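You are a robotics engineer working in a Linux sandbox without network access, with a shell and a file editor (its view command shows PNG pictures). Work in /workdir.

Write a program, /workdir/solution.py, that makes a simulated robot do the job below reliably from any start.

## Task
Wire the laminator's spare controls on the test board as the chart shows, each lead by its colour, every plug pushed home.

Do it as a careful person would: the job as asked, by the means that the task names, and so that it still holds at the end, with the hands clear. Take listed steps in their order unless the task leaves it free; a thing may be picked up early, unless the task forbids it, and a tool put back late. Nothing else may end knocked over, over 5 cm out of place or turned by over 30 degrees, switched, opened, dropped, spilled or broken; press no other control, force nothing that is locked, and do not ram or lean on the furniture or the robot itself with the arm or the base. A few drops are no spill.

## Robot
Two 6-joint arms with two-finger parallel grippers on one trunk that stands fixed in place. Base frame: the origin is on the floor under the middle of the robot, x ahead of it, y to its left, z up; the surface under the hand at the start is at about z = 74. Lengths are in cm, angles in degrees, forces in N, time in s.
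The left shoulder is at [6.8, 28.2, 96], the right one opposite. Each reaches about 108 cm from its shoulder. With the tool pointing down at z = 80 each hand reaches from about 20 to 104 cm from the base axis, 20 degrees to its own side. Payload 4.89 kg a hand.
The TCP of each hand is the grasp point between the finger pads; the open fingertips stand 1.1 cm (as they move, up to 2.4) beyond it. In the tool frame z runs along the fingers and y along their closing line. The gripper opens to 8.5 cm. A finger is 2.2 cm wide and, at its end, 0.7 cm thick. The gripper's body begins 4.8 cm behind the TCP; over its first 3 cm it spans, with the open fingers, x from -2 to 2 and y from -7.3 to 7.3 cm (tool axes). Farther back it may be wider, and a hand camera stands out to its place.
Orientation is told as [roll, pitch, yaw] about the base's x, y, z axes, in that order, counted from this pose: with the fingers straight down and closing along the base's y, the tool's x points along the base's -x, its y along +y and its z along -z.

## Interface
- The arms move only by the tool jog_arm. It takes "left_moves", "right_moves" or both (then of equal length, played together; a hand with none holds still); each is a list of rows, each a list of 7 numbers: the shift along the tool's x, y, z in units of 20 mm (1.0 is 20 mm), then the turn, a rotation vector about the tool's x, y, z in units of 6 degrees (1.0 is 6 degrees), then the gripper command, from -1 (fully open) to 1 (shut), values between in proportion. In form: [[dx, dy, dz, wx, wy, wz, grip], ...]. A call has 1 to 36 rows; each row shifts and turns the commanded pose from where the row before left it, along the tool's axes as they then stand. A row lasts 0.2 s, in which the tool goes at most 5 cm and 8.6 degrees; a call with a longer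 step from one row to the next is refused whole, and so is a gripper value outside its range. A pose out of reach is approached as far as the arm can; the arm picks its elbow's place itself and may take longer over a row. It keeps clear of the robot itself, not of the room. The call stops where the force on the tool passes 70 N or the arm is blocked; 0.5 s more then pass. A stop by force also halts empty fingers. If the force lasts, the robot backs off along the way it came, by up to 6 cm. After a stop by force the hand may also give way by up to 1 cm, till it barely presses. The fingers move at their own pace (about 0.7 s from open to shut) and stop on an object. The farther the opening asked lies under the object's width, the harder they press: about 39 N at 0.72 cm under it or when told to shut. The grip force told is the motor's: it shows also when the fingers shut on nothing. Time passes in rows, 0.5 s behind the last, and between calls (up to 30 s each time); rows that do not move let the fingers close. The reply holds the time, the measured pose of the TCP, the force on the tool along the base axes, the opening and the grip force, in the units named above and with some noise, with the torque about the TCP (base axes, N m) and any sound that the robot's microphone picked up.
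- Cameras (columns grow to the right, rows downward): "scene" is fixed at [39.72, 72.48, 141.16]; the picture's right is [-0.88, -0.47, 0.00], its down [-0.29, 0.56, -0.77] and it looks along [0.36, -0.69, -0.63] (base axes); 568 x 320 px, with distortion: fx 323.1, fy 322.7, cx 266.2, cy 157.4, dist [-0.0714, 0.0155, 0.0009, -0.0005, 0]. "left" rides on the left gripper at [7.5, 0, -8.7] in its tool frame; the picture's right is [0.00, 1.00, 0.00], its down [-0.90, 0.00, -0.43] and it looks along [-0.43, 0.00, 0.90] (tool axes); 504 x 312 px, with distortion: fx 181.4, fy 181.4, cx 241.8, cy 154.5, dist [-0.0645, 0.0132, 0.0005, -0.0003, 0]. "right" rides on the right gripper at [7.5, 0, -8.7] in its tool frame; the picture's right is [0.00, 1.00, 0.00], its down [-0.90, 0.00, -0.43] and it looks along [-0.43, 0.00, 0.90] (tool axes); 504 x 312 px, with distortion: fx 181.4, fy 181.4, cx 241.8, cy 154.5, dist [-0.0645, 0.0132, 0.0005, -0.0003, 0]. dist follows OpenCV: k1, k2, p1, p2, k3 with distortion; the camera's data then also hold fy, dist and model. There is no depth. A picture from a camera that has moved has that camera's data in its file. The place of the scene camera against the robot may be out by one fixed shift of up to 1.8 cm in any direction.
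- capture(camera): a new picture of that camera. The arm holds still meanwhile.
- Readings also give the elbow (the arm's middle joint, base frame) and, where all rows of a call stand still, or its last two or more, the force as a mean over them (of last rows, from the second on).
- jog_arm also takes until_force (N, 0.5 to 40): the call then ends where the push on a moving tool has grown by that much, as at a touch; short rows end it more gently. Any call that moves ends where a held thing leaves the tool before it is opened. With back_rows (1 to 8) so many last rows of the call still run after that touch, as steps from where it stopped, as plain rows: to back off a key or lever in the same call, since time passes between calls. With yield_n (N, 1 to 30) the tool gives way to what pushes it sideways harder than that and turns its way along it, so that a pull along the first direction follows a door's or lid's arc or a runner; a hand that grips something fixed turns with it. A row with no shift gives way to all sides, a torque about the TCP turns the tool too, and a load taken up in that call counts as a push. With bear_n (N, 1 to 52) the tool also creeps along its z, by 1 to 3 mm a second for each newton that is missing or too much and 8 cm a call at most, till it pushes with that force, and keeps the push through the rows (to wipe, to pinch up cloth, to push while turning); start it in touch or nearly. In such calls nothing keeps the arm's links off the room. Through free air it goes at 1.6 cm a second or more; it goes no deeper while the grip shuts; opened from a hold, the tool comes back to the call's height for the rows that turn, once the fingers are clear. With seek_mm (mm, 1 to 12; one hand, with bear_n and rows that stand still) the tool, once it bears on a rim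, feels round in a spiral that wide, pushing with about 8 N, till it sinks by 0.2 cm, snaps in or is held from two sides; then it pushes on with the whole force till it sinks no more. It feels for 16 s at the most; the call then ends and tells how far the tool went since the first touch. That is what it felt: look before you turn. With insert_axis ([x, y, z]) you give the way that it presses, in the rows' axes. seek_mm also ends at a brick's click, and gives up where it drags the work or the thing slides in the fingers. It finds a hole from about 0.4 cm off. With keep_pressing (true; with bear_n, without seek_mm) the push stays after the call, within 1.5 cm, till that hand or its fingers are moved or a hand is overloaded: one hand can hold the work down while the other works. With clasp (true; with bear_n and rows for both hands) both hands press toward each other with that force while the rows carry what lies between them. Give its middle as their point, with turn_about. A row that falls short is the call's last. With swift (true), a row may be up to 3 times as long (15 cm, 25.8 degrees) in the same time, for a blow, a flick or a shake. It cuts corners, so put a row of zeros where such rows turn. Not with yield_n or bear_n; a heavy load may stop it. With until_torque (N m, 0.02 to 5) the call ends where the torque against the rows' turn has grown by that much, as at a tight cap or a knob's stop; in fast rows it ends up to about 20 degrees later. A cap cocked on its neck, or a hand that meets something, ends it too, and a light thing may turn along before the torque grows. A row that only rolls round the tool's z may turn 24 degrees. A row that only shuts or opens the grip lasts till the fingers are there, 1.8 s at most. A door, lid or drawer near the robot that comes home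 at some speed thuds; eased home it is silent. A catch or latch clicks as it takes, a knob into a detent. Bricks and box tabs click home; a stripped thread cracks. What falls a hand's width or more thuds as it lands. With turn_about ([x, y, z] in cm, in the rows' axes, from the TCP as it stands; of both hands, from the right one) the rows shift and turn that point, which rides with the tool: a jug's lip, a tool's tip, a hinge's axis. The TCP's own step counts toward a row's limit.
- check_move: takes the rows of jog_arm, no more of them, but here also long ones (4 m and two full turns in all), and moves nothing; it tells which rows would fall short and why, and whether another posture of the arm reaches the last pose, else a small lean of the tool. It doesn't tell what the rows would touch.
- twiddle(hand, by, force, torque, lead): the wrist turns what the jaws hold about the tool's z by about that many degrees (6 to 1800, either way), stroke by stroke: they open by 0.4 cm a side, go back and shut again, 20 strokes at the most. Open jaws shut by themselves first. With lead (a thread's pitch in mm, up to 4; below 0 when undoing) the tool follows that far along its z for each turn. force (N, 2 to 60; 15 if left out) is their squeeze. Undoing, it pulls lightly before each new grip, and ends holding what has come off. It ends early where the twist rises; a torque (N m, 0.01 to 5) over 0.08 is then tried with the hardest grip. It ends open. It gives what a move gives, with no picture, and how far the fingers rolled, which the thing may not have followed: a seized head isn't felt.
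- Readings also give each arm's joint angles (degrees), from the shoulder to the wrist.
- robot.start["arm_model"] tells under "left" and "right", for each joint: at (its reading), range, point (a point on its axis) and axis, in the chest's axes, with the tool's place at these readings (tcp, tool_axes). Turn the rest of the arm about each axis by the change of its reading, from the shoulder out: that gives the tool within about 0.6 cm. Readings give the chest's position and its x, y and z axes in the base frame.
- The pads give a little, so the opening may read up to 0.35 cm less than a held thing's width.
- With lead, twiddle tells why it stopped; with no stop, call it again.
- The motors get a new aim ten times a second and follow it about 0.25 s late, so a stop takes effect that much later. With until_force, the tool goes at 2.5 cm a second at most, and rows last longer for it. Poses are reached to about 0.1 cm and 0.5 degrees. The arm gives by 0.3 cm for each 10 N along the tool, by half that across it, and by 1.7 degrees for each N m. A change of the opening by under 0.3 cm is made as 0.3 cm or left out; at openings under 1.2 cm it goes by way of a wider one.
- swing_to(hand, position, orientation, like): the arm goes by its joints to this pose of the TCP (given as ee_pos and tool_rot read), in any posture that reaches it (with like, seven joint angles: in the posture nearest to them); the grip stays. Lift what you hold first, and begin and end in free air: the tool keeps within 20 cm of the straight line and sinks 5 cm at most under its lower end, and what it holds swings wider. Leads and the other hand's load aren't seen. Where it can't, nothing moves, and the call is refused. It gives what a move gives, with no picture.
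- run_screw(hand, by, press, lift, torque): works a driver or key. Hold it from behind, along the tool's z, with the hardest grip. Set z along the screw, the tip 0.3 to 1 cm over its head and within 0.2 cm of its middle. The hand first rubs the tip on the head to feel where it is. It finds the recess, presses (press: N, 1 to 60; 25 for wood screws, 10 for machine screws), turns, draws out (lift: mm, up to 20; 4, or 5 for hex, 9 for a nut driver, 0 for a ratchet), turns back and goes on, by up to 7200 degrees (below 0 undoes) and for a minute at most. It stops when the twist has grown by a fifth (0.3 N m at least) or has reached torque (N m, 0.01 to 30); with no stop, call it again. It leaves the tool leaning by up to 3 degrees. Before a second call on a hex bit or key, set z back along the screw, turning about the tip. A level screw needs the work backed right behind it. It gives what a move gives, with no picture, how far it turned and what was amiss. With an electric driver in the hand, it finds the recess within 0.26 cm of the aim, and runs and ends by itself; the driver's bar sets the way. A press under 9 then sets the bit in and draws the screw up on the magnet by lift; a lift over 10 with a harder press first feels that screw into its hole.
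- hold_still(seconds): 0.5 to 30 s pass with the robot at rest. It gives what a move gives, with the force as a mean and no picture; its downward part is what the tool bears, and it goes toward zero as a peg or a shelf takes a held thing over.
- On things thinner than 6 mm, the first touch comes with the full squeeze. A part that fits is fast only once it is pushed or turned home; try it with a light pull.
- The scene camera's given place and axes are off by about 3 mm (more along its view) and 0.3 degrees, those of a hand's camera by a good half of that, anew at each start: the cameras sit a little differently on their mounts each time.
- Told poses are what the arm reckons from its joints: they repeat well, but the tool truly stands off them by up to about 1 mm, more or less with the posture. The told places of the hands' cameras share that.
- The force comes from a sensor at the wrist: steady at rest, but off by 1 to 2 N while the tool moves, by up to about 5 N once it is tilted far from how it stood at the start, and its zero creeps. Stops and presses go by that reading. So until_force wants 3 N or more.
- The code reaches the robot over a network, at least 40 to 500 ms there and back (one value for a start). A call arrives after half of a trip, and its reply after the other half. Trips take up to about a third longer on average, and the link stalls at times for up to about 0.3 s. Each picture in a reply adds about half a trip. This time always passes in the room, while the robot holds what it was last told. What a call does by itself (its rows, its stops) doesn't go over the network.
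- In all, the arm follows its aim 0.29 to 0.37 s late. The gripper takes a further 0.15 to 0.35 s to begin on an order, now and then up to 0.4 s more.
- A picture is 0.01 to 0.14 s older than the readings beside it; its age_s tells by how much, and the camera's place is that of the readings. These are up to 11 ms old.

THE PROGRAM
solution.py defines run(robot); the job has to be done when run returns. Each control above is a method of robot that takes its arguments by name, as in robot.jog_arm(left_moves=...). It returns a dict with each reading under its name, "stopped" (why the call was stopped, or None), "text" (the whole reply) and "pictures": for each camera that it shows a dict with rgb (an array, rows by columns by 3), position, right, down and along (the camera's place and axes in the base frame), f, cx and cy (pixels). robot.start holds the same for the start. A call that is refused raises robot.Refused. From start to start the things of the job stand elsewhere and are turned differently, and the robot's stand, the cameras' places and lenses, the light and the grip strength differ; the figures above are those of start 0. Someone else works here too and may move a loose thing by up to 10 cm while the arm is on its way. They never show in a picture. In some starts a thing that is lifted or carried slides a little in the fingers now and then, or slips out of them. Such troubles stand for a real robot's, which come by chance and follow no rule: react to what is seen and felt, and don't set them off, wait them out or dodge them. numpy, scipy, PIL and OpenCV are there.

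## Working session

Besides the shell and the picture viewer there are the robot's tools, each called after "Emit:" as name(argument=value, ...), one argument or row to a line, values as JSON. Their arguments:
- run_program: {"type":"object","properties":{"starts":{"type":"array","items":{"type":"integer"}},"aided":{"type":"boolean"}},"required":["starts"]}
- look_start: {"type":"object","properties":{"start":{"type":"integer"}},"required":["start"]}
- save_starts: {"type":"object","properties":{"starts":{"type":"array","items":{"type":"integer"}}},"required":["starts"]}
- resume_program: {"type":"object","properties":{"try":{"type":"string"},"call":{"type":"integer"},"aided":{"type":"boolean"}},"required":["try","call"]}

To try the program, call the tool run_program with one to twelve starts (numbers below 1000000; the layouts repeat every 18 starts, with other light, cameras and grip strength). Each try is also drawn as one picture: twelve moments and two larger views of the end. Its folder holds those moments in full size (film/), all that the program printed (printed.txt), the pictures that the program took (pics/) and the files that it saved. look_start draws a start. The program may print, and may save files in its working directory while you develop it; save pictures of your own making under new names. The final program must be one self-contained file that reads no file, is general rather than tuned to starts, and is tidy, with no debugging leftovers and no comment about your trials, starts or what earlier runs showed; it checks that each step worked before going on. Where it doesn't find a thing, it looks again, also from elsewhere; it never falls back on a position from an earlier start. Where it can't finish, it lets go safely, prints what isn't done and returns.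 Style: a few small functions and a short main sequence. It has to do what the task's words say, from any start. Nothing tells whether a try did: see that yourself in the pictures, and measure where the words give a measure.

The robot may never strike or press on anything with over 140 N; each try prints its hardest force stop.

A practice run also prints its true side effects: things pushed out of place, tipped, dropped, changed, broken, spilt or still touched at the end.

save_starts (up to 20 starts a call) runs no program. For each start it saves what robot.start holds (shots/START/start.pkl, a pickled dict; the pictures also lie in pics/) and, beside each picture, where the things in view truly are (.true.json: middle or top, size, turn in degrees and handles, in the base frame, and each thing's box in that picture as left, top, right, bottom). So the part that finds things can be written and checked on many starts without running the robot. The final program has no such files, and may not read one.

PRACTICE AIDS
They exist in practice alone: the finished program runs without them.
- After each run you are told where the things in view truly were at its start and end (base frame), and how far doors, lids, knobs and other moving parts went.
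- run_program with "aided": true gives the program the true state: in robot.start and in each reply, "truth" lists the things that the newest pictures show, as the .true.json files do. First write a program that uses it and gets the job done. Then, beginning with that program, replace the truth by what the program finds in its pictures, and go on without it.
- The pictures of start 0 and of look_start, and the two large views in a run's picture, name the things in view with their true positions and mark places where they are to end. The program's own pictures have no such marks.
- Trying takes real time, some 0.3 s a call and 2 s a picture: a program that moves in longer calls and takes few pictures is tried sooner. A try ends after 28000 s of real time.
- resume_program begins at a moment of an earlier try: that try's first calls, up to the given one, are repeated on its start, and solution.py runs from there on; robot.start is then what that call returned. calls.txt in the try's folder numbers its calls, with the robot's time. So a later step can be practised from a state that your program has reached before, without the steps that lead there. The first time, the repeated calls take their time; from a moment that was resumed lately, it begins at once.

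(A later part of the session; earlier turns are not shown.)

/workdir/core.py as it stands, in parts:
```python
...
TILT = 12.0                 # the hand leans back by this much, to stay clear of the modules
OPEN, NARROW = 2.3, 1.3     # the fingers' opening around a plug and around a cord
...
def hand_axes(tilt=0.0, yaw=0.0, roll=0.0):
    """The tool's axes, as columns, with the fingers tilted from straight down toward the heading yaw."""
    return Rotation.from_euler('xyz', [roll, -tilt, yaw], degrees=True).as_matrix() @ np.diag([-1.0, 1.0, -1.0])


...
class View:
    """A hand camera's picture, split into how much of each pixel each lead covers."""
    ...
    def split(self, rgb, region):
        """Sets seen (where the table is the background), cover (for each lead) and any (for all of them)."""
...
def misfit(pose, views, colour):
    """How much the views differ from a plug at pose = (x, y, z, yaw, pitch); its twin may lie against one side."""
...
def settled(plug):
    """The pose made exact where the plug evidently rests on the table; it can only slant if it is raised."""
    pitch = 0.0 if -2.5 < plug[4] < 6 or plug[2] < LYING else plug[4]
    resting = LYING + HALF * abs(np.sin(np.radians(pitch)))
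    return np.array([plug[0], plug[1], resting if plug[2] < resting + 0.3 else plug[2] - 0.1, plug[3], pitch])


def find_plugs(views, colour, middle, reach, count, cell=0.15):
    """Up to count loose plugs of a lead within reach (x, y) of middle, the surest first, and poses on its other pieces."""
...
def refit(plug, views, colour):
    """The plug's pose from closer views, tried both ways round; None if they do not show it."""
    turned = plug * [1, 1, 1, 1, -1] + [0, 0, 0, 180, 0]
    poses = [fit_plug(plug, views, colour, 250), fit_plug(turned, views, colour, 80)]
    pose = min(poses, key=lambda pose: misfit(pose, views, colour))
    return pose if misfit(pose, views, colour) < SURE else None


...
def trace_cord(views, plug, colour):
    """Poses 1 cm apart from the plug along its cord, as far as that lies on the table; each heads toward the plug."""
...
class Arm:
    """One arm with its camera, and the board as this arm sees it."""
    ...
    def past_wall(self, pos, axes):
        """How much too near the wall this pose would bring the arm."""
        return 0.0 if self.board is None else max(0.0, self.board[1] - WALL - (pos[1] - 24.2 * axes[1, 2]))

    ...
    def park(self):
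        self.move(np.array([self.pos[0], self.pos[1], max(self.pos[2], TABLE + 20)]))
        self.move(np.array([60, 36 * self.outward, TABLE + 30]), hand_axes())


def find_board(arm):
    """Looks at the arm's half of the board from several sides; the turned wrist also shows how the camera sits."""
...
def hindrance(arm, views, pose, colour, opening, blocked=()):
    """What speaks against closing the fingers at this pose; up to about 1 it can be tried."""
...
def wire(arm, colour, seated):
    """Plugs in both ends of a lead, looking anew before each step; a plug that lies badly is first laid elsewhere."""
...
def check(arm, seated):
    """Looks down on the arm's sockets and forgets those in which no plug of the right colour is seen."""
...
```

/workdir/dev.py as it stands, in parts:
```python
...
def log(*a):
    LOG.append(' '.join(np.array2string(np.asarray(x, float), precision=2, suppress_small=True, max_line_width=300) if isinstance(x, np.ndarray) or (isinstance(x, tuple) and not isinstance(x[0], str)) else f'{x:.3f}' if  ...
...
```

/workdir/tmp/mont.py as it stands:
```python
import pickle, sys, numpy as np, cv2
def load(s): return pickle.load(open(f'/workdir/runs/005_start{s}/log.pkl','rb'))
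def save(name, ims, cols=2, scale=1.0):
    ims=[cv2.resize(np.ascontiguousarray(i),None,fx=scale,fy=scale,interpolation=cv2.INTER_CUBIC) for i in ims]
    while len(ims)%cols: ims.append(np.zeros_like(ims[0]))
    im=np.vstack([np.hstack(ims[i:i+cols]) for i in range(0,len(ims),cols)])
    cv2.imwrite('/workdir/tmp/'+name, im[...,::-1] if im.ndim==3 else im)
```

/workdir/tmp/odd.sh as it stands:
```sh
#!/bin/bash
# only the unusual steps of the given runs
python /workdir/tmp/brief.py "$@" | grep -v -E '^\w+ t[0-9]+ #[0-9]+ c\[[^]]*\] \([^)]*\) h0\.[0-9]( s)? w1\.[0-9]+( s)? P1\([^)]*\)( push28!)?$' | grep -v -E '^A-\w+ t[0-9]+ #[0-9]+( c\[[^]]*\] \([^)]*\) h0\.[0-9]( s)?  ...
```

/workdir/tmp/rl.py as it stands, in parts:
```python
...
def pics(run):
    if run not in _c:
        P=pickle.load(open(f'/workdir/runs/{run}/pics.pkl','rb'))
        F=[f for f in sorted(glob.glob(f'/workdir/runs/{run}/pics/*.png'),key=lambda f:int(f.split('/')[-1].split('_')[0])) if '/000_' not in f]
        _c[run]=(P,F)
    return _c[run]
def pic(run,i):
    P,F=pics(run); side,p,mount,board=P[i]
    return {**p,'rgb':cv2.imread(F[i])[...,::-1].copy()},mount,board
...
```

View /workdir/tmp/v9.png

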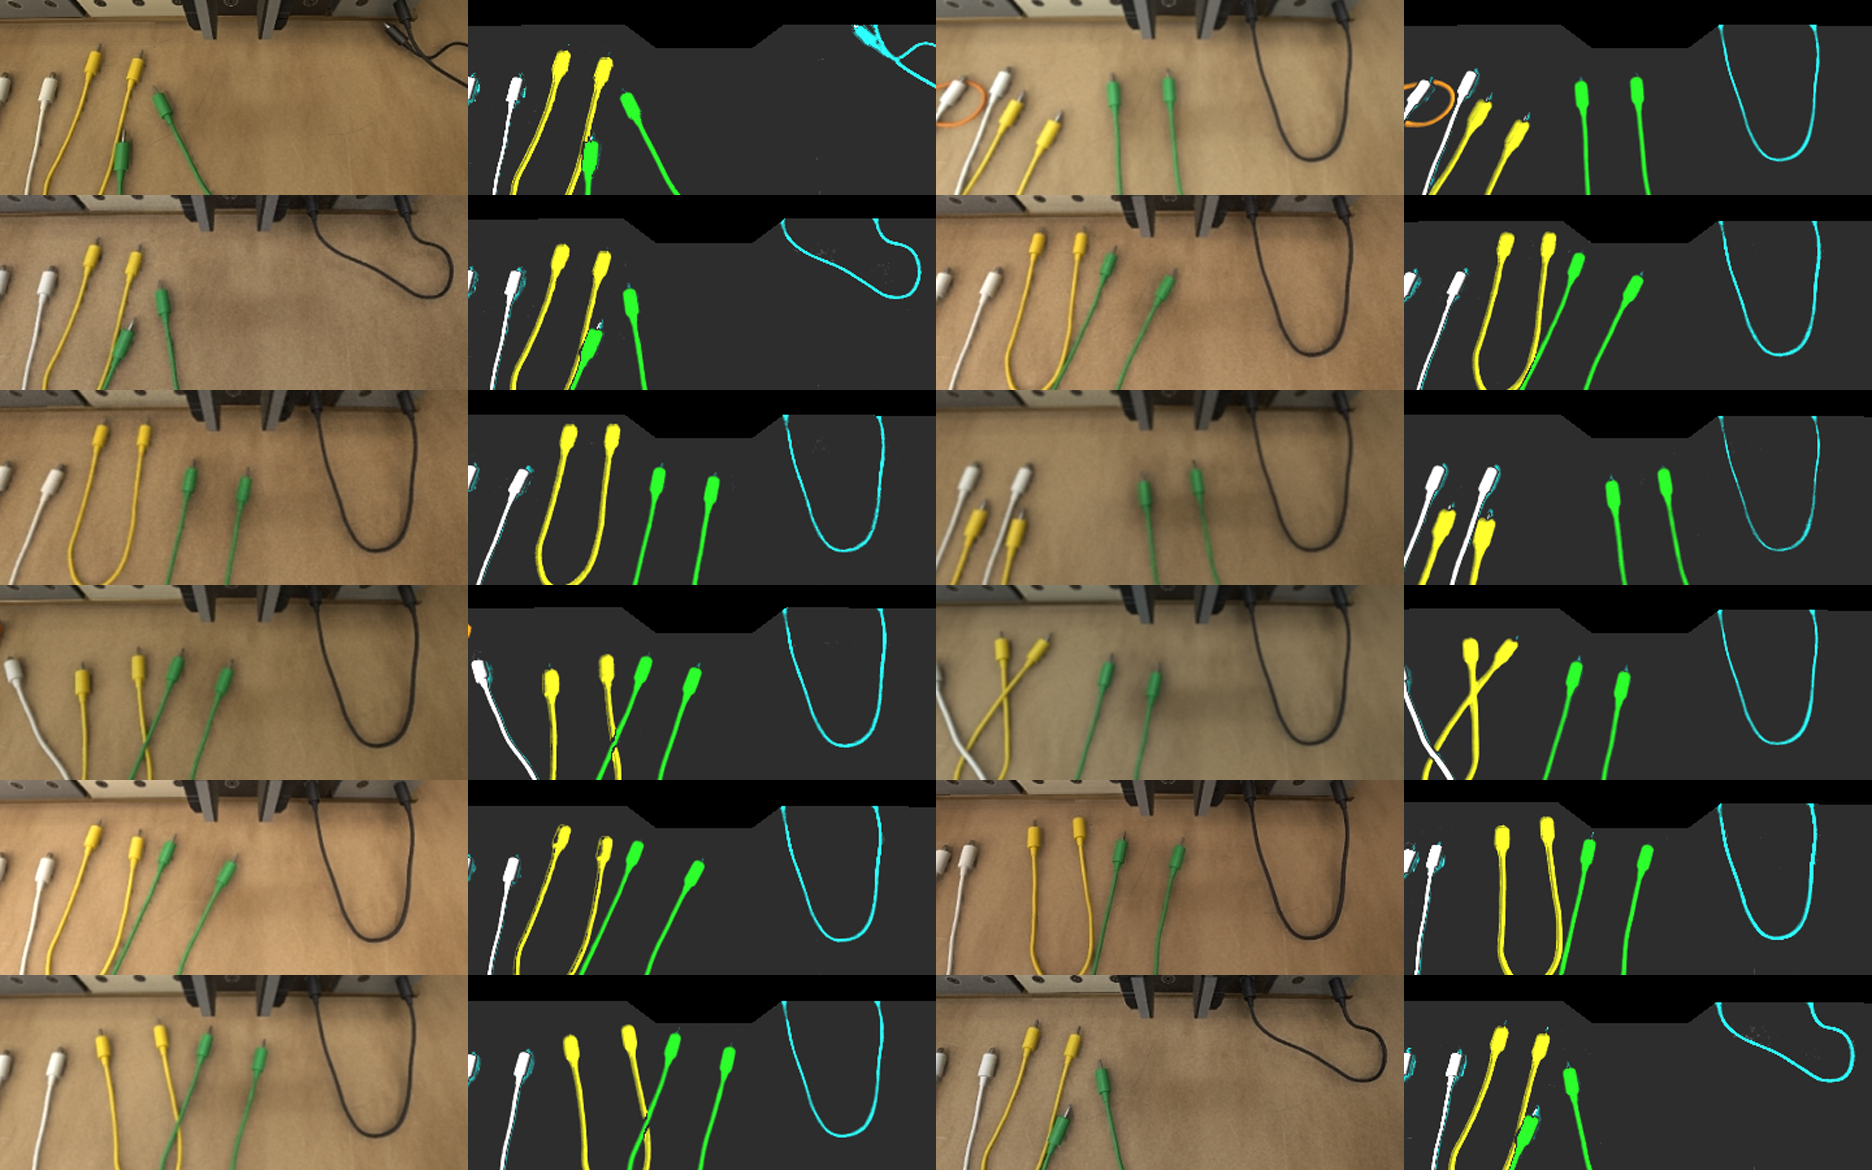

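```bash
cd /workdir/tmp && cat > cmp9.py <<'EOF'
from rl import *
import re, core_v8 as old, core as new
old.log=lambda *a:None
from multiprocessing import Pool
def arm_of(M,run,i):
    P,F=pics(run); side,p,mount,board=P[i]
    a=M.Arm.__new__(M.Arm); a.side=side;a.outward=1 if side=='left' else -1;a.board=board;a.mount=mount; return a
def views(M,run,i):
    return [M.View(p,m,b[0]) for p,m,b in (pic(run,k) for k in range(i,i+3))]
def one(s):
    run=f'023_start{s}'; out=[];last=0
    for l in open(f'/workdir/runs/{run}/log.txt'):
        m=re.match(r'(\w+) \[\'',l)
        if m: col=m.group(1)
        if l.startswith('aside'): col=l.split()[1]
        if l.startswith('    pic'): last=int(l.split()[1])
        if l.startswith('  hold') and '[' in l: hold=np.array(re.search(r'\[(.*?)\]',l).group(1).split(),float)
        if l.startswith('  plug'):
            if s==82 and last>90 and col=='black': continue
            r=[]
            for M in (old,new):
                V=views(M,run,last-2); p=M.refit(hold.copy(),V,col)
                r.append(None if p is None else np.r_[p,M.misfit(p,V,col),M.hindrance(arm_of(M,run,last),V,M.settled(p),col,M.OPEN),M.settled(p)[4]])
            out.append((s,last,col,*r))
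    return out
if __name__=='__main__':
    R=sum(Pool(2).map(one,(82,81,100,105,106,107,108,109,110,111,112,118)),[])
    print(len(R))
    for s,i,col,a,b in R:
        if a is None or b is None or col=='black' or (abs(a-b)>[.05,.05,.05,1,1,.01,.1,1]).any(): print(s,i,col,a,b)
EOF
time python cmp9.py
```

```text
247
82 61 black [ 79.83 -21.42  74.59   2.7   -6.32   0.06   0.    -6.32] [ 79.72 -21.43  74.62   4.37  -0.51   0.05   0.     0.  ]
82 67 black [ 71.83 -35.2   74.57  10.87  -7.71   0.06   0.01  -7.71] [ 71.73 -35.23  74.62  12.02  -1.61   0.05   0.01   0.  ]
82 73 black [ 76.11 -30.67  74.56   7.19  -8.97   0.05   0.27  -8.97] [ 75.98 -30.69  74.63   9.1   -3.01   0.05   0.34   0.  ]
82 79 black [ 74.28 -27.92  74.62  33.44  -5.06   0.07   0.03  -5.06] [ 74.23 -27.97  74.68  35.02  -0.31   0.05   0.04   0.  ]
82 85 black [ 84.7  -40.38  74.98  32.57  12.09   0.06  21.07  12.09] [ 84.57 -40.4   75.1   33.91  11.11   0.06  21.43  11.11]
81 61 black [ 73.72 -29.11  74.69  10.36  -1.36   0.03   0.01   0.  ] [ 73.72 -29.11  74.69  10.36  -1.36   0.03   0.01   0.  ]
81 67 black [ 73.54 -23.67  74.68  65.05  -0.41   0.03   0.07   0.  ] [ 73.54 -23.66  74.68  65.06  -0.46   0.03   0.07   0.  ]
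100 61 black [ 79.45 -21.79  74.67  -0.06   0.27   0.03   0.     0.  ] [ 79.45 -21.78  74.66   0.03  -0.48   0.04   0.     0.  ]
100 67 black [ 77.77 -30.05  74.62  35.88  -1.77   0.04   0.04   0.  ] [ 77.76 -30.06  74.62  35.99  -1.23   0.03   0.04   0.  ]
105 61 black [ 74.89 -27.55  74.58 -10.37  -1.59   0.03   0.01   0.  ] [ 74.89 -27.55  74.58 -10.37  -1.57   0.03   0.01   0.  ]
105 67 black [ 76.72 -22.34  74.57  56.09  -1.58   0.05   0.22   0.  ] [ 76.71 -22.36  74.57  56.07  -1.76   0.05   0.2    0.  ]
106 49 green [ 73.73 -34.08  74.75  18.05   0.85   0.01   0.03   0.  ] [ 73.73 -34.08  74.75  18.05   0.85   0.01   0.15   0.  ]
106 61 black [ 82.37 -30.34  74.61  10.69  -1.98   0.05   0.01   0.  ] [ 82.37 -30.34  74.6   10.73  -2.24   0.04   0.01   0.  ]
106 67 black [ 81.37 -25.02  74.59  34.12  -1.76   0.05   0.03   0.  ] [ 81.37 -25.02  74.58  34.13  -1.79   0.05   0.03   0.  ]
107 67 black [ 81.37 -32.02  74.54  -2.05   0.08   0.04   0.     0.  ] [ 81.37 -32.02  74.54  -2.05   0.08   0.04   0.     0.  ]
107 73 black [ 81.86 -26.59  74.6   28.47  -0.25   0.04   0.03   0.  ] [ 81.86 -26.59  74.6   28.47  -0.26   0.04   0.03   0.  ]
108 67 black [ 78.74 -29.22  74.63 -10.67  -1.41   0.04   0.01   0.  ] [ 78.74 -29.22  74.64 -10.66  -1.41   0.04   0.01   0.  ]
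108 73 black [ 80.35 -24.07  74.57  39.46  -4.2    0.04   0.04  -4.2 ] [ 80.35 -24.07  74.57  39.55  -4.07   0.04   0.04   0.  ]
109 61 black [ 73.42 -29.11  74.66  -0.38  -0.28   0.02   0.     0.  ] [ 73.42 -29.11  74.66  -0.38  -0.28   0.02   0.     0.  ]
109 67 black [ 74.48 -23.44  74.62  60.98  -1.57   0.03   0.06   0.  ] [ 74.49 -23.44  74.62  61.01  -1.59   0.03   0.06   0.  ]
110 61 black [ 72.31 -26.83  74.61 -11.52  -1.77   0.03   0.01   0.  ] [ 72.31 -26.83  74.61 -11.52  -1.76   0.03   0.01   0.  ]
110 67 black [ 74.56 -21.5   74.59  63.8   -5.25   0.05   0.1   -5.25] [ 74.55 -21.52  74.59  64.11  -4.19   0.05   0.06   0.  ]
111 58 black [ 82.67 -30.3   74.61  -5.03  -4.03   0.04   0.01  -4.03] [ 82.65 -30.29  74.62  -4.78  -2.22   0.04   0.     0.  ]
111 64 black [ 83.21 -25.07  74.61  28.02  -4.18   0.05   0.03  -4.18] [ 83.17 -25.08  74.64  28.31  -2.32   0.05   0.03   0.  ]
112 61 black [ 76.92 -37.7   74.65 -16.19  -0.72   0.03   0.02   0.  ] [ 76.92 -37.7   74.65 -16.19  -0.72   0.03   0.02   0.  ]
112 67 black [ 77.51 -26.26  74.62  44.65  -1.78   0.04   0.04   0.  ] [ 77.5  -26.27  74.62  44.63  -1.46   0.04   0.04   0.  ]
118 61 black [ 79.85 -21.4   74.64   2.43  -0.29   0.04   0.     0.  ] [ 79.82 -21.41  74.65   2.68   0.31   0.03   0.     0.  ]
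118 67 black [ 77.94 -30.02  74.6   35.15  -2.64   0.04   0.04  -2.64] [ 77.91 -30.04  74.62  35.48  -1.44   0.03   0.04   0.  ]
real	2m32.322s
user	4m55.089s
sys	0m0.933s
```

```bash
cd /workdir && bash tmp/odd.sh 023_start109 023_start118 023_start81 023_start100 023_start105 023_start106 023_start107 023_start108 023_start110 023_start111 023_start112 | sed 's/ checks.*//'
```

```text
===== 023_start109
bla2 t457 #56 c[0.1] (73,-29 z0.7 y-0 p-0) h0.0 w1.39 s P1(0,0 d0.43) push28! s
bla1 t517 #62 c[0.4] (74,-23 z0.6 y61 p-2) h0.1 w1.36 s P1(0,0 d0.49) push28! s
gre2 t580 #71 c[0.0] (76,-17 z0.8 y-10 p1) h0.0 w1.39 s P1(0,0 d0.76) push28! s
gre1 t645 #77 c[0.3] (77,-13 z0.8 y61 p-0) h0.1 w1.39 s P1(0,0 d1.06) push28! s
yel2 t708 #86 c[0.3] (80,1 z0.8 y19 p6) h0.0 w1.39 s P3(0,-1 d0.57) push28:1.17 s push40! s
yel1 t785 #92 CORDNone[7.2]@(68,-27 y70) pw0.00 FAIL pinch
yel1 t820 #95 c[3.6] (80,-16 z0.8 y54 p-4) h2.5
yel1 t836 #101 CORD5[4.5]@(77,-20 y69) pw0.37 to(77,-10 y0 r4.3) s s s LAID[5.19, -10.25, 0.38]
yel1 t879 #104 CORDNone[6.4]@(79,-27 y-3) pw0.00 FAIL pinch
yel1 t910 #107 CORDNone[6.4]@(80,-26 y-5) pw0.00 FAIL pinch
yel1 t942 #110 CORDNone[6.4]@(81,-26 y-5) pw0.00 FAIL pinch
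yel1 t973 #113 CORDNone[7.3]@(69,-26 y12) s dz0.3 pw0.00 FAIL pinch
yel1 t1005 #116 CORD7[3.1]@(76,-22 y43) pw0.48 FAIL pinch
yel1 t1040 #119 CORD9[5.2]@(74,-23 y42) s dz0.4 FAIL pinch
yel1 t1071 #122 CORDNone[6.6]@(71,-24 y11) pw0.51 FAIL pinch
yel1 t1107 #125 CORD4[5.9]@(78,-19 y47) s dz0.3 pw0.31 to(77,-12 y0 r4.4) laid
whi2 t1161 #131 c[0.1] (75,8 z0.9 y37 p-0) h0.0 w1.39 s P1(0,0 d0.38) push28! s
whi1 t1230 #137 c[2.2] (73,4 z0.9 y76 p-1) h0.1 w1.39 s P1(0,0 d0.73) push28! s
ora2 t1298 #146 c[0.0] (82,14 z0.8 y5 p3) h0.0 w1.39 s P1(0,0 d0.39) push28! s
ora1 t1359 #152 c[0.2] (81,17 z0.8 y52 p2) h0.1 w1.36 s P1(0,0 d0.32) push28! s
red2 t1421 #161 c[0.0] (78,23 z0.8 y13 p1) h0.0 w1.39 s P1(0,0 d0.27) push28! s
red1 t1482 #167 c[0.1] (76,30 z0.8 y53 p-0) h0.1 w1.36 s P1(0,0 d0.41) push28! s
pur2 t1546 #176 c[0.0] (72,34 z0.8 y19 p1) h0.0 w1.39 s P1(0,0 d0.82) push28! s
pur1 t1613 #182 c[0.5] (71,38 z0.9 y79 p1) h0.1 w1.36 s P1(0,0 d0.87) push28! s
blu2 t1674 #188 c[0.0] (77,43 z0.8 y6 p1) h0.0 w1.39 s P1(0,0 d0.84) push28! s
blu1 t1732 #194 c[0.1] (75,50 z0.8 y45 p0) h0.0 w1.36 P1(0,0 d1.12) push28! s
yel1 t1842 #215 c[0.6] (76,-10 z0.8 y49 p1) h0.4 w1.39 s P1(0,0 d0.86) push28! s
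===== 023_start118
bla2 t493 #56 c[0.0] (80,-21 z0.6 y2 p-0) h0.0 w1.40 s P1(0,0 d0.39) push28! s
bla1 t561 #62 c[0.4] (78,-30 z0.6 y35 p-3) h0.0 w1.40 s P1(0,0 d0.42) push28! s
gre2 t629 #71 c[0.0] (75,-12 z0.8 y17 p-0) h0.0 w1.40 s P1(0,0 d0.93) push28! s
gre1 t700 #77 c[0.3] (71,-12 z0.7 y68 p0) h0.1 w1.40 s P1(0,0 d0.76) push28! s
yel2 t771 #86 c[0.0] (80,-8 z0.8 y-8 p2) h0.0 w1.40 s P1(0,0 d0.96) push28! s
yel1 t840 #92 c[0.2] (80,-4 z0.7 y52 p2) h0.1 w1.40 s P1(0,0 d0.74) push28! s
whi2 t908 #101 c[0.0] (77,2 z0.8 y3 p0) h0.0 w1.40 s P1(0,0 d0.41) push28! s
whi1 t979 #107 c[0.3] (76,3 z0.8 y67 p-1) h0.1 w1.40 s P1(0,0 d0.34) push28! s
ora2 t1054 #116 c[0.0] (79,14 z0.8 y10 p2) h0.0 w1.40 s P1(0,0 d0.28) push28! s
ora1 t1121 #122 c[0.3] (78,17 z0.7 y62 p1) h0.1 w1.36 s P1(0,0 d0.32) push28! s
red2 t1193 #131 c[0.4] (77,25 z0.8 y-3 p-0) h0.3 w1.40 s P1(0,0 d0.56) push28! s
red1 t1257 #137 c[0.3] (76,27 z0.7 y64 p-0) h0.1 w1.40 s P1(0,0 d0.38) push28! s
pur2 t1326 #146 c[0.0] (72,37 z0.8 y12 p1) h0.0 w1.40 s P1(0,0 d0.89) push28! s
pur1 t1396 #152 c[0.5] (72,40 z0.8 y82 p1) h0.1 w1.36 s P1(0,0 d0.83) push28! s
blu2 t1460 #158 c[0.0] (77,47 z0.7 y6 p1) h0.0 w1.40 s P1(0,0 d0.90) push28! s
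blu1 t1523 #164 c[0.1] (77,52 z0.7 y52 p0) h0.1 w1.36 s P1(0,0 d0.80) push28! s
===== 023_start81
bla2 t446 #56 c[0.2] (74,-29 z0.7 y10 p-1) h0.0 w1.40 s P1(0,0 d0.52) push28! s
bla1 t502 #62 c[0.5] (74,-24 z0.7 y65 p-0) h0.1 w1.35 s P1(0,0 d0.45) push28! s
gre2 t565 #71 c[0.0] (77,-19 z0.7 y5 p1) h0.0 w1.40 s P1(0,0 d0.90) push28! s
gre1 t626 #77 c[0.2] (77,-14 z0.7 y62 p0) h0.1 w1.35 s P1(0,0 d1.09) push28! s
yel2 t686 #86 c[0.0] (72,-6 z0.7 y-20 p2) h0.0 w1.40 s P1(0,0 d1.00) push28! s
yel1 t747 #92 c[0.4] (75,-3 z0.7 y69 p1) h0.1 w1.35 s P1(0,0 d1.03) push28! s
whi2 t807 #101 c[0.1] (77,1 z0.8 y-4 p1) h0.1 s w1.40 s P1(0,0 d0.30) push28! s
whi1 t866 #107 c[0.6] (76,4 z0.8 y60 p-2) h0.7 w1.40 s P1(0,0 d0.37) push28! s
ora2 t929 #116 CORD9[1.8]@(73,10 y67) pw0.25 to(77,13 y0 r6.7) laid
ora2 t1005 #119 CORD4[1.3]@(72,12 y-29) pw0.25 to(75,11 y0 r6.6) s laid
ora2 t1080 #122 c[0.2] (75,11 z0.8 y1 p1) h0.0 w1.40 s P1(0,0 d0.35) push28! s
ora1 t1136 #128 CORD8[1.6]@(77,3 y-16) pw0.33 to(77,6 y0 r4.4) laid
ora1 t1179 #131 c[0.0] (78,7 z0.9 y11 p1) h0.0 w1.40 s P1(0,0 d0.30) push28:1.54 s push40:1.61 FAIL power unit B to(77,7 y0 r4.4) s LAID[0.05, -0.04, 0.44]
ora1 t1248 #137 CORD4[1.2]@(73,6 y15) pw0.28 to(77,6 y0 r4.4) laid
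ora1 t1289 #140 CORD6[1.4]@(72,6 y11) pw0.28 to(77,6 y0 r4.4) laid
ora1 t1327 #143 CORD7[1.5]@(71,6 y18) pw0.28 to(77,6 y0 r4.4) laid
ora1 t1366 #146 CORD8[1.7]@(69,6 y26) pw0.33 to(77,6 y0 r4.4) laid
ora1 t1407 #149 CORD9[2.4]@(68,5 y40) pw0.33 to(77,6 y0 r4.4) laid
ora1 t1449 #152 c[0.3] (78,5 z1.0 y-8 p-6) h0.0 w1.40 s P1(0,0 d0.28) push28! s
red2 t1510 #161 c[0.0] (71,32 z0.8 y-14 p1) h0.0 w1.40 s P1(0,0 d0.44) push28! s
red1 t1571 #167 c[0.7] (74,35 z0.8 y77 p0) h0.1 w1.35 s P1(0,0 d0.35) push28! s
pur2 t1634 #176 c[1.6] (81,37 z0.9 y49 p4) h0.4 w1.40 to(77,36 y0 r6.7) s LAID[0.14, -0.04, 1.3]
pur2 t1713 #182 c[0.2] (77,33 z0.9 y-2 p0) h0.1 w1.40 s P1(0,0 d0.85) push28! s
pur1 t1771 #188 c[0.4] (77,37 z0.9 y68 p-1) h0.1 w1.35 s P1(0,0 d0.82) push28! s
blu2 t1824 #194 c[0.0] (77,49 z0.8 y7 p-1) h0.0 w1.40 s P1(0,0 d1.03) push28! s
blu1 t1883 #200 c[0.1] (77,54 z0.7 y54 p0) h0.1 w1.40 s P1(0,0 d0.96) push28! s
===== 023_start100
A-red t112 #16 c[0.3] (76,6 z0.8 y-0 p-0) h0.0 w1.40 to(77,25 y0 r6.6) s LAID[-0.03, 0.0, 1.13]
bla2 t422 #56 c[0.0] (79,-22 z0.7 y-0 p0) h0.0 w1.40 s P1(0,0 d0.36) push28! s
bla1 t479 #62 c[0.5] (78,-30 z0.6 y36 p-2) h0.0 w1.40 s P1(0,0 d0.53) push28! s
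gre2 t534 #71 c[0.0] (75,-12 z0.7 y16 p-1) h0.0 w1.36 s P1(0,0 d0.86) push28! s
gre1 t592 #77 c[0.3] (72,-11 z0.8 y63 p0) h0.1 w1.36 s P1(0,0 d0.87) push28! s
yel2 t649 #86 c[0.0] (79,-8 z0.8 y-9 p2) h0.0 w1.40 s P1(0,0 d0.84) push28! s
yel1 t703 #92 c[0.2] (80,-4 z0.7 y53 p3) h0.1 w1.36 s P1(0,0 d0.88) push28! s
whi2 t759 #101 c[0.0] (77,3 z0.9 y3 p0) h0.0 w1.40 s P1(0,0 d0.32) push28! s
whi1 t814 #107 CORD4[1.3]@(75,-0 y71) pw0.24 to(77,-5 y0 r4.3) laid
whi1 t856 #110 c[0.1] (76,-3 z0.9 y46 p-1) h0.0 w1.40 s P1(0,0 d0.50) push28! s
ora2 t917 #119 c[0.0] (79,15 z0.8 y10 p2) h0.0 w1.40 s P1(0,0 d0.35) push28! s
ora1 t970 #125 c[0.4] (78,17 z0.8 y62 p1) h0.1 w1.40 s P1(0,0 d0.42) push28! s
red2 t1023 #134 CORD7[1.6]@(70,24 y29) pw0.24 to(77,16 y0 r6.9) laid
red2 t1098 #137 c[0.0] (75,21 z0.8 y7 p0) h0.0 w1.40 s P1(0,0 d0.34) push28! s
red1 t1146 #143 c[0.3] (75,12 z1.1 y-34 p-16) h0.0 w1.36 s P1(0,0 d0.35) push28! s
pur2 t1199 #152 c[0.0] (72,37 z0.8 y11 p1) h0.0 w1.40 s P1(0,0 d0.86) push28! s
pur1 t1254 #158 c[0.6] (72,40 z0.8 y81 p1) h0.1 w1.36 s P1(0,0 d0.87) push28! s
blu2 t1308 #164 c[0.0] (77,47 z0.8 y6 p0) h0.0 w1.40 s P1(0,0 d0.86) push28! s
blu1 t1358 #170 c[0.1] (76,53 z0.8 y55 p0) h0.1 w1.36 s P1(0,0 d1.11) push28! s
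===== 023_start105
A-blu t17 #4 c[0.6] (71,24 z0.8 y0 p0) h0.8 s dz0.3 w1.39 to(77,54 y0 r6.6) laid
bla2 t458 #56 c[0.3] (75,-28 z0.6 y-10 p-2) h0.0 w1.39 s P1(0,0 d0.47) push28! s
bla1 t518 #62 c[0.4] (77,-22 z0.6 y56 p-2) h0.2 w1.37 s P1(0,0 d0.35) push28! s
gre2 t579 #71 c[0.0] (77,-19 z0.7 y-27 p1) h0.0 w1.39 s P1(0,0 d0.93) push28! s
gre1 t641 #77 c[0.2] (80,-14 z0.7 y54 p1) h0.1 w1.39 s P1(0,0 d0.82) push28! s
yel2 t701 #86 c[0.0] (82,-8 z0.8 y-1 p3) h0.0 w1.39 s P1(0,0 d0.82) push28! s
yel1 t761 #92 c[0.2] (82,-5 z0.7 y46 p2) h0.0 w1.39 s P1(0,0 d0.76) push28! s
whi2 t822 #101 c[0.0] (77,2 z0.8 y-8 p0) h0.0 w1.39 s P1(0,0 d0.41) push28! s
whi1 t888 #107 c[0.3] (77,3 z0.8 y66 p-1) h0.1 w1.39 s P1(0,0 d0.40) push28! s
ora2 t954 #116 c[0.0] (76,14 z0.7 y-21 p2) h0.0 w1.39 s P1(0,0 d0.59) push28! s
ora1 t1015 #122 c[0.5] (78,17 z0.7 y60 p1) h0.1 w1.39 s P1(0,0 d0.36) push28! s
red2 t1078 #131 c[0.0] (77,28 z0.8 y-11 p1) h0.0 w1.39 s P1(0,0 d0.32) push28! s
red1 t1137 #137 c[0.2] (78,33 z0.7 y59 p0) h0.1 w1.39 s P1(0,0 d0.48) push28! s
pur2 t1199 #146 c[0.0] (70,37 z0.8 y-6 p1) h0.0 w1.39 s P1(0,0 d0.80) push28! s
pur1 t1263 #152 c[0.6] (72,40 z0.7 y82 p1) h0.1 w1.37 s P1(0,0 d1.09) push28! s
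blu2 t1320 #158 c[0.0] (73,50 z0.7 y13 p0) h0.0 w1.39 s P1(0,0 d0.80) push28! s
blu1 t1382 #164 c[0.1] (78,54 z0.8 y44 p-0) h0.0 w1.39 s P1(0,0 d0.92) push28! s
===== 023_start106
bla2 t467 #56 c[0.1] (82,-30 z0.6 y10 p-2) h0.0 w1.41 s P1(0,0 d0.59) push28! s
bla1 t523 #62 c[0.3] (81,-25 z0.6 y34 p-1) h0.0 w1.37 s P1(0,0 d0.37) push28! s
gre2 t583 #71 c[0.0] (76,-20 z0.7 y-12 p1) h0.0 w1.41 s P1(0,0 d0.94) push28! s
gre1 t646 #77 c[0.1] (78,-15 z0.7 y56 p0) h0.1 w1.37 s P1(0,0 d1.01) push28! s
yel2 t713 #86 c[0.0] (83,-8 z0.7 y1 p3) h0.0 w1.41 s P1(0,0 d0.81) push28! s
yel1 t772 #92 c[0.2] (82,-5 z0.8 y46 p3) h0.0 w1.41 s P1(0,0 d0.85) push28! s
whi2 t833 #101 c[0.0] (77,2 z0.9 y-10 p1) h0.0 w1.41 s P1(0,0 d0.30) push28! s
whi1 t897 #107 c[0.2] (77,4 z0.9 y65 p-0) h0.1 w1.37 s P1(0,0 d0.43) push28! s
ora2 t968 #116 c[0.0] (79,15 z0.7 y19 p2) h0.0 w1.41 s P1(0,0 d0.33) push28! s
ora1 t1030 #122 c[0.4] (76,18 z0.7 y69 p1) h0.1 w1.41 s P1(0,0 d0.36) push28! s
red2 t1095 #131 c[0.0] (77,25 z0.7 y2 p1) h0.0 w1.41 s P1(0,0 d0.36) push28! s
red1 t1156 #137 c[0.1] (77,31 z0.7 y54 p1) h0.1 w1.41 s P1(0,0 d0.44) push28! s
pur2 t1219 #146 c[0.0] (77,40 z0.8 y11 p1) h0.0 w1.41 s P1(0,0 d0.80) push28! s
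pur1 t1283 #152 c[0.3] (76,40 z0.8 y70 p1) h0.1 w1.41 s P1(0,0 d0.88) push28! s
blu2 t1342 #158 c[0.0] (77,50 z0.7 y3 p1) h0.0 w1.41 s P1(0,0 d0.94) push28! s
blu1 t1402 #164 c[0.2] (77,56 z0.7 y60 p0) h0.1 w1.41 s P1(0,0 d1.02) push28! s
===== 023_start107
bla2 t529 #62 c[0.0] (81,-32 z0.5 y-2 p0) h0.0 w1.40 s P1(0,0 d0.53) push28! s
bla1 t583 #68 c[0.1] (82,-27 z0.6 y28 p-0) h0.0 w1.36 s P1(0,0 d0.49) push28! s
gre2 t642 #77 c[0.0] (77,-22 z0.8 y7 p1) h0.0 w1.40 s P1(0,0 d0.84) push28! s
gre1 t699 #83 c[0.1] (76,-17 z0.8 y57 p0) h0.1 w1.36 s P1(0,0 d1.10) push28! s
yel2 t763 #92 c[0.5] (71,-3 z0.8 y-2 p3) h0.7 w1.40 s P1(0,0 d0.87) push28! s
yel1 t826 #98 c[0.7] (72,1 z0.8 y77 p-1) h0.2 w1.40 s P1(0,0 d1.03) push28! s
whi2 t890 #107 c[0.0] (76,-3 z0.9 y-2 p1) h0.0 w1.40 s P1(0,0 d0.54) push28! s
whi1 t949 #113 c[0.2] (77,3 z0.9 y64 p0) h0.1 w1.40 s P1(0,0 d0.50) push28! s
ora2 t1016 #122 c[0.0] (80,14 z0.8 y-7 p2) h0.0 w1.40 s P1(0,0 d0.30) push28! s
ora1 t1075 #128 c[0.2] (80,17 z0.8 y53 p1) h0.1 w1.40 s P1(0,0 d0.59) push28! s
red2 t1134 #137 c[0.0] (77,26 z0.8 y-12 p1) h0.0 w1.40 s P1(0,0 d0.46) push28! s
red1 t1191 #143 c[0.1] (78,32 z0.8 y53 p0) h0.1 w1.36 s P1(0,0 d0.47) push28! s
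pur2 t1252 #152 c[0.0] (80,39 z0.8 y7 p1) h0.0 w1.40 s P1(0,0 d1.03) push28! s
pur1 t1311 #158 c[0.3] (78,39 z0.8 y60 p0) h0.1 w1.36 s P1(0,0 d0.89) push28! s
blu2 t1368 #164 c[0.0] (77,50 z0.8 y7 p0) h0.0 w1.40 s P1(0,0 d0.89) push28! s
blu1 t1425 #170 c[0.2] (77,55 z0.8 y59 p0) h0.1 w1.40 s P1(0,0 d0.81) push28! s
===== 023_start108
bla2 t486 #62 c[0.3] (79,-29 z0.6 y-11 p-1) h0.0 w1.40 s P1(0,0 d0.42) push28! s
bla1 t538 #68 c[0.3] (80,-24 z0.6 y39 p-4) h0.0 w1.36 s P1(0,0 d0.52) push28! s
gre2 t592 #77 c[0.0] (76,-18 z0.8 y-18 p1) h0.0 w1.40 s P1(0,0 d0.94) push28! s
gre1 t651 #83 c[0.2] (78,-14 z0.8 y58 p0) h0.1 w1.36 s P1(0,0 d1.14) push28! s
yel2 t707 #92 c[0.1] (78,-8 z0.7 y11 p2) h0.0 w1.40 s P1(0,0 d0.90) push28! s
yel1 t762 #98 c[0.2] (76,-3 z0.7 y63 p0) h0.1 w1.36 s P1(0,0 d0.84) push28! s
whi2 t817 #107 c[0.1] (77,7 z0.9 y36 p0) h0.0 w1.40 s P1(0,0 d0.41) push28! s
whi1 t879 #113 c[1.5] (73,4 z0.9 y75 p1) h0.1 w1.36 s P1(0,0 d0.40) push28! s
ora2 t940 #122 c[0.0] (82,12 z0.8 y7 p2) h0.0 w1.36 s P1(0,0 d0.37) push28! s
ora1 t993 #128 c[0.1] (81,16 z0.8 y48 p2) h0.0 w1.36 s P1(0,0 d0.42) push28! s
red2 t1051 #137 c[0.0] (77,22 z0.8 y4 p1) h0.0 w1.40 s P1(0,0 d0.38) push28! s
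red1 t1105 #143 c[0.1] (77,27 z0.8 y44 p-0) h0.0 w1.36 s P1(0,0 d0.47) push28! s
pur2 t1162 #152 c[0.0] (73,38 z0.9 y-15 p1) h0.0 w1.40 s P1(0,0 d0.91) push28! s
pur1 t1222 #158 c[0.4] (75,40 z0.8 y71 p-0) h0.1 w1.36 s P2(0,1 d0.79) push28! s
blu2 t1279 #164 c[0.0] (76,48 z0.8 y-3 p1) h0.0 w1.40 s P1(0,0 d1.01) push28! s
blu1 t1332 #170 c[0.1] (77,54 z0.8 y53 p-0) h0.1 w1.36 s P1(0,0 d0.98) push28! s
===== 023_start110
bla2 t464 #56 c[0.1] (72,-27 z0.6 y-12 p-2) h0.0 w1.39 s P1(0,0 d0.60) push28! s
bla1 t526 #62 c[0.5] (75,-21 z0.6 y64 p-5) h0.1 w1.36 s P1(0,0 d0.36) push28:0.74 s push40! s
gre2 t597 #71 c[0.0] (77,-18 z0.8 y-27 p0) h0.0 w1.39 s P1(0,0 d0.83) push28! s
gre1 t662 #77 c[0.2] (79,-14 z0.8 y55 p-0) h0.1 w1.39 s P1(0,0 d1.02) push28! s
yel2 t724 #86 c[0.1] (80,-8 z0.7 y-1 p1) h0.0 w1.39 s P1(0,0 d1.00) push28! s
yel1 t784 #92 c[0.4] (81,-5 z0.6 y50 p1) h0.1 w1.39 s P1(0,0 d0.90) push28! s
whi2 t846 #101 c[0.0] (77,3 z0.8 y3 p0) h0.0 w1.39 s P1(0,0 d0.34) push28! s
whi1 t908 #107 CORD4[1.3]@(75,0 y68) pw0.29 to(77,-7 y0 r4.3) laid
whi1 t954 #110 c[0.1] (76,-4 z0.8 y45 p-1) h0.0 w1.39 s P1(0,0 d0.48) push28! s
ora2 t1023 #119 c[0.0] (77,16 z0.8 y10 p2) h0.0 w1.39 s P1(0,0 d0.18) push28! s
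ora1 t1087 #125 c[0.5] (76,18 z0.7 y66 p1) h0.1 w1.36 s P1(0,0 d0.53) push28! s
red2 t1151 #134 c[0.0] (77,26 z0.8 y-10 p1) h0.0 w1.39 s P1(0,0 d0.35) push28! s
red1 t1214 #140 c[0.1] (78,32 z0.8 y55 p-0) h0.1 w1.36 s P1(0,0 d0.32) push28! s
pur2 t1275 #149 c[0.0] (82,36 z0.8 y-2 p1) h0.0 w1.39 s P1(0,0 d0.79) push28! s
pur1 t1339 #155 c[0.1] (81,39 z0.8 y49 p-1) h0.0 w1.39 s P1(0,0 d0.82) push28! s
blu2 t1397 #161 c[0.0] (77,46 z0.7 y5 p0) h0.0 w1.39 s P1(0,0 d0.78) push28! s
blu1 t1458 #167 c[0.1] (76,52 z0.8 y52 p-1) h0.1 w1.36 s P1(0,0 d1.02) push28! s
===== 023_start111
A-whi t262 #32 CORD4[1.2]@(78,-14 y5) pw0.32 to(77,9 y0 r6.6) laid
bla2 t472 #53 c[0.4] (83,-30 z0.6 y-5 p-4) h0.0 w1.40 s P1(0,0 d0.51) push28! s
bla1 t531 #59 c[0.3] (83,-25 z0.6 y28 p-4) h0.0 w1.36 s P1(0,0 d0.54) push28! s
gre2 t598 #68 c[0.0] (78,-20 z0.8 y-15 p1) h0.0 w1.40 s P1(0,0 d0.91) push28! s
gre1 t665 #74 c[0.1] (79,-14 z0.7 y53 p0) h0.1 w1.40 s P1(0,0 d0.91) push28! s
yel2 t730 #83 c[0.1] (82,-8 z0.8 y12 p3) h0.0 w1.40 P1(0,0 d1.13) push28! s
yel1 t795 #89 c[0.2] (80,-4 z0.8 y51 p2) h0.1 w1.40 s P1(0,0 d0.83) push28! s
whi2 t861 #98 c[0.0] (78,5 z0.8 y6 p-1) h0.0 w1.40 s P1(0,0 d0.39) push28! s
whi1 t931 #104 c[0.8] (77,3 z0.8 y65 p-1) h0.1 w1.36 s P1(0,0 d0.51) push28! s
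ora2 t1002 #113 c[0.0] (82,14 z0.8 y13 p3) h0.0 w1.40 s P1(0,0 d0.34) push28! s
ora1 t1064 #119 c[0.2] (80,17 z0.9 y54 p2) h0.1 w1.36 s P1(0,0 d0.32) push28! s
red2 t1128 #128 c[0.0] (77,25 z0.8 y4 p1) h0.0 w1.40 s P1(0,0 d0.28) push28! s
red1 t1193 #134 c[0.1] (77,30 z0.8 y53 p0) h0.1 w1.36 s P1(0,0 d0.43) push28! s
pur2 t1260 #143 c[0.0] (78,41 z0.9 y10 p1) h0.0 w1.40 P1(0,0 d1.05) push28! s
pur1 t1329 #149 c[0.3] (76,40 z0.8 y68 p0) h0.1 w1.36 s P1(0,0 d0.85) push28! s
blu2 t1393 #155 c[0.0] (72,50 z0.8 y5 p1) h0.0 w1.40 s P1(0,0 d0.88) push28! s
blu1 t1457 #161 c[0.4] (73,55 z0.8 y71 p0) h0.1 w1.36 s P1(0,0 d0.97) push28! s
===== 023_start112
bla2 t456 #56 c[0.3] (77,-38 z0.7 y-16 p-1) h0.0 w1.41 s P1(0,0 d0.53) push28! s
bla1 t514 #62 c[0.3] (77,-26 z0.6 y45 p-2) h0.0 w1.36 s P1(0,0 d0.70) push28! s
gre2 t575 #71 c[0.0] (78,-22 z0.8 y-14 p-0) h0.0 w1.36 s P4(0,0 d0.87) push28! s
gre1 t648 #77 c[0.1] (80,-16 z0.8 y42 p0) h0.0 w1.41 s P1(0,0 d1.02) push28! s
yel2 t709 #86 c[0.2] (81,-10 z0.8 y16 p2) h0.0 w1.41 s P1(0,0 d0.84) push28! s
yel1 t767 #92 c[0.2] (79,-4 z0.8 y54 p2) h0.1 w1.41 s P1(0,0 d0.94) push28! s
whi2 t826 #101 c[0.0] (77,2 z0.9 y3 p0) h0.0 w1.41 s P1(0,0 d0.25) push28! s
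whi1 t886 #107 c[0.2] (76,4 z0.9 y67 p-2) h0.1 w1.36 s P1(0,0 d0.52) push28! s
ora2 t952 #116 c[0.0] (81,15 z0.8 y15 p2) h0.0 w1.41 s P1(0,0 d0.39) push28! s
ora1 t1012 #122 c[0.3] (79,17 z0.8 y58 p2) h0.1 w1.41 s P1(0,0 d0.32) push28! s
red2 t1073 #131 c[0.0] (77,26 z0.8 y-12 p1) h0.0 w1.41 s P1(0,0 d0.35) push28! s
red1 t1131 #137 c[0.1] (78,32 z0.8 y54 p-0) h0.1 w1.41 s P1(0,0 d0.56) push28! s
pur2 t1190 #146 c[0.0] (77,41 z0.8 y-3 p1) h0.0 w1.41 s P1(0,0 d0.79) push28! s
pur1 t1252 #152 c[0.3] (77,40 z0.8 y65 p0) h0.1 w1.41 s P1(0,0 d0.93) push28! s
blu2 t1310 #158 c[0.0] (76,52 z0.8 y-13 p0) h0.0 w1.41 s P1(0,0 d1.10) push28! s
blu1 t1370 #164 c[0.3] (77,57 z0.8 y62 p-0) h0.1 w1.41 s P1(0,0 d1.03) push28! s
```

```bash
cd /workdir && grep -n -E ' 83[0-9]\.[0-9]' runs/023_start82/calls.txt | cut -c1-140 | head; cp core.py tmp/core_v9.py; cat core.py > solution.py; cat >> solution.py <<'EOF'

def run(robot):
    arm, seated = Arm(robot, 'right'), {'heater power'}
    arm.park()
    find_board(arm)
    wire(arm, 'black', seated)
    check(arm, seated)
    print(seated)
EOF
cat dev.py >> solution.py
```

```text
306:306 835.6 s jog_arm
307:307 837.4 s jog_arm
308:308 837.8 s capture
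309:309 839.7 s jog_arm
```

Emit:
resume_program(
  try="023_start82",
  call=306,
)

```text
start 82: the program ran to its end; ended at 1041 s after 104 calls; force stops 0; side effects: none; picture: runs/024_start82/film.png
truly, at the start (base frame, cm): blue lead middle [70.0, 31.5, 74.3]; blue plug middle [80.6, 33.0, 74.7], turned -97.0 degrees; blue plug middle [79.9, 27.5, 74.7], turned -97.0 degrees; purple lead middle [61.4, 38.0, 74.2]; purple plug middle [71.0, 42.8, 74.7], turned -78.0 degrees; purple plug middle [72.1, 37.4, 74.7], turned -78.0 degrees; red lead middle [66.5, 4.8, 74.6]; red plug middle [74.6, 9.9, 74.8], turned 132.0 degrees; red plug middle [76.6, 5.8, 74.7], turned 90.0 degrees; orange lead middle [68.3, 15.5, 74.3]; orange plug middle [77.8, 19.9, 74.7], turned -81.0 degrees; orange plug middle [78.7, 14.3, 74.7], turned -81.0 degrees; white lead middle [59.8, -17.8, 74.1]; white plug middle [68.2, -11.5, 74.7], turned -69.0 degrees; white plug middle [70.3, -16.7, 74.7], turned -69.0 degrees; yellow lead middle [69.9, -3.6, 74.3]
truly, at the end (base frame, cm): blue lead middle [66.4, 53.0, 74.3]; blue plug middle [77.1, 54.3, 74.7], turned -96.0 degrees; blue plug middle [76.3, 48.8, 74.7], turned -98.0 degrees; purple lead middle [61.4, 38.0, 74.2]; purple plug middle [71.0, 42.8, 74.7], turned -78.0 degrees; purple plug middle [72.1, 37.4, 74.7], turned -78.0 degrees; red lead middle [66.6, 24.0, 74.6]; red plug middle [75.7, 26.7, 74.8], turned 121.0 degrees; red plug middle [76.6, 24.9, 74.8], turned 84.0 degrees; orange lead middle [68.3, 15.5, 74.3]; orange plug middle [77.8, 19.9, 74.7], turned -81.0 degrees; orange plug middle [78.7, 14.3, 74.7], turned -81.0 degrees; white lead middle [66.8, 4.7, 74.3]; white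 plug middle [76.9, 8.6, 74.7], turned -82.0 degrees; white plug middle [76.9, 2.5, 74.7], turned -87.0 degrees; yellow lead middle [69.9, -3.7, 74.3]
{'heater power'}
fails 3 probes 0 grasps 0 caught 0
```

```bash
cd /workdir && python tmp/brief.py 024_start82; grep -v -E 'cand|pic' runs/024_start82/log.txt | cut -c1-200 | head -30; cd tmp; cat > t9.py <<'EOF'
from cmp9 import *
run='024_start82'
V=views(new,run,4); arm=arm_of(new,run,4)
plugs,pieces=find_plugs(V,'black',(arm.board[0]-16,-25),(16,40),1)
print(arm.board,plugs)
for p in plugs+pieces:
    print('from',p)
    for q in trace_cord(V,p,'black')[4:]:
        q[3]=(q[3]+90)%180-90
        print('   ',q,round(hindrance(arm,V,q,'black',NARROW),2),round(arm.past_wall(q,hand_axes(TILT,q[3])),1),round(arm.past_wall(q,hand_axes(0,q[3])),1))
    break
EOF
python t9.py
```

```text
===== 024_start82

bla1 t851 #4 NOHOLD
bla1 t861 #7 CORDNone[8.9]@(85,-41 y5) s dz4.6 FAIL pinch
bla1 t898 #10 CORDNone[15.1]@(85,-41 y9) s dz4.5 FAIL pinch
bla1 t925 #13 CORDNone[19.2]@(85,-41 y8) s dz4.6 FAIL pinch
bla1 t954 #16 NOHOLD
bla1 t961 #19 NOHOLD
bla1 t972 #22 NOHOLD
bla1 t981 #25 NOHOLD
bla1 t990 #28 NOHOLD
bla1 t1000 #31 NOHOLD
bla1 t1009 #34 NOHOLD
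bla1 t1019 #37 NOHOLD checks 0.4/.08
board [86.98  0.97  0.04  0.12 -0.06 -0.21  0.23 -0.06  0.04] 21 0.022
black ['relay load'] 851.200
  crowd 23.972 -1 4
  hold 23.972 [ 84.36 -40.64  74.83  28.57  -2.01] 0 -1
black ['relay load'] 861.800
  crowd 23.518 -1 22
  hold 8.931 [ 85.45 -40.65  74.7    5.     0.  ] None 0
    stop stopped in row 9 (right hand): the force on the tool changed by as much as was asked; the commanded pose now lies on the row's line, as far along as the tool got [ 85.49 -40.73  81.08] 1.280
  down [ 0.04 -0.08  4.58]
  FAILED pinch
black ['relay load'] 898.100
  crowd 26.073 -1 4
  hold 15.052 [ 85.   -40.72  74.7    9.     0.  ] None 0
    stop stopped in row 8 (right hand): the force on the tool changed by as much as was asked; the commanded pose now lies on the row's line, as far along as the tool got [ 85.   -40.71  81.04] 1.280
  down [0.   0.01 4.54]
  FAILED pinch
black ['relay load'] 925.100
  crowd 25.881 -1 4
  hold 19.159 [ 85.32 -40.67  74.7    8.     0.  ] None 0
    stop stopped in row 9 (right hand): the force on the tool changed by as much as was asked; the commanded pose now lies on the row's line, as far along as the tool got [ 85.33 -40.69  81.06] 1.280
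  down [ 0.01 -0.02  4.56]
  FAILED pinch
black ['relay load'] 954.600
  crowd 30.962 -1 4
  hold 25.248 [ 85.   -40.88  74.7   10.     0.  ] None 0
black ['relay load'] 961.100
  crowd 31.051 -1 4
  hold 24.503 [ 85.13 -40.74  74.7    9.     0.  ] None 0
black ['relay load'] 972.100
  crowd 28.449 -1 4
[86.98  0.97  0.04] [array([ 84.35, -40.65,  74.83,  28.33,  -2.26])]
from [ 84.35 -40.65  74.83  28.33  -2.26]
```

```bash
cd /workdir && ls runs/021_start82; wc -l runs/021_start82/calls.txt; python - <<'EOF'
L=[l.split() for l in open('/workdir/runs/021_start82/calls.txt')]
print([l for l in L if len(l)>4][:5])
out=[];run=0
for l in L[150:460]:
    if l[3]=='capture':
        if run>1: out.append(f'j{run} [{l[0]}@{l[1]}]')
        out.append('c');run=0
    else: run+=1
print(' '.join(out))
EOF
cat > solution.py <<'EOF'
import re
def run(robot):
    s = robot.start
    print(s['clock'], re.findall(r'.*so far.*', s.get('text', '')), s.get('stopped'))
    for side in ('left', 'right'):
        print(side, s[side + '_ee_pos'], s[side + '_tool_rot'], s[side + '_elbow'], s[side + '_grip_width'])
EOF
```

```text
calls.txt
film.png
printed.txt
solution.py
894 runs/021_start82/calls.txt
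[]
c j16 [168@463.8] c c c j3 [176@476.1] c c c c c c c c c j25 [218@601.6] c c c c c c j15 [244@659.9] c c c c c c j22 [277@735.5] c c c c c c j22 [310@814.8] c c c c c c j22 [343@891.4] c c c c c c j22 [376@967.7] c c c c c c j22 [409@1046.0] c c c c c c j15 [435@1104.1] c c c c c c c c c
```

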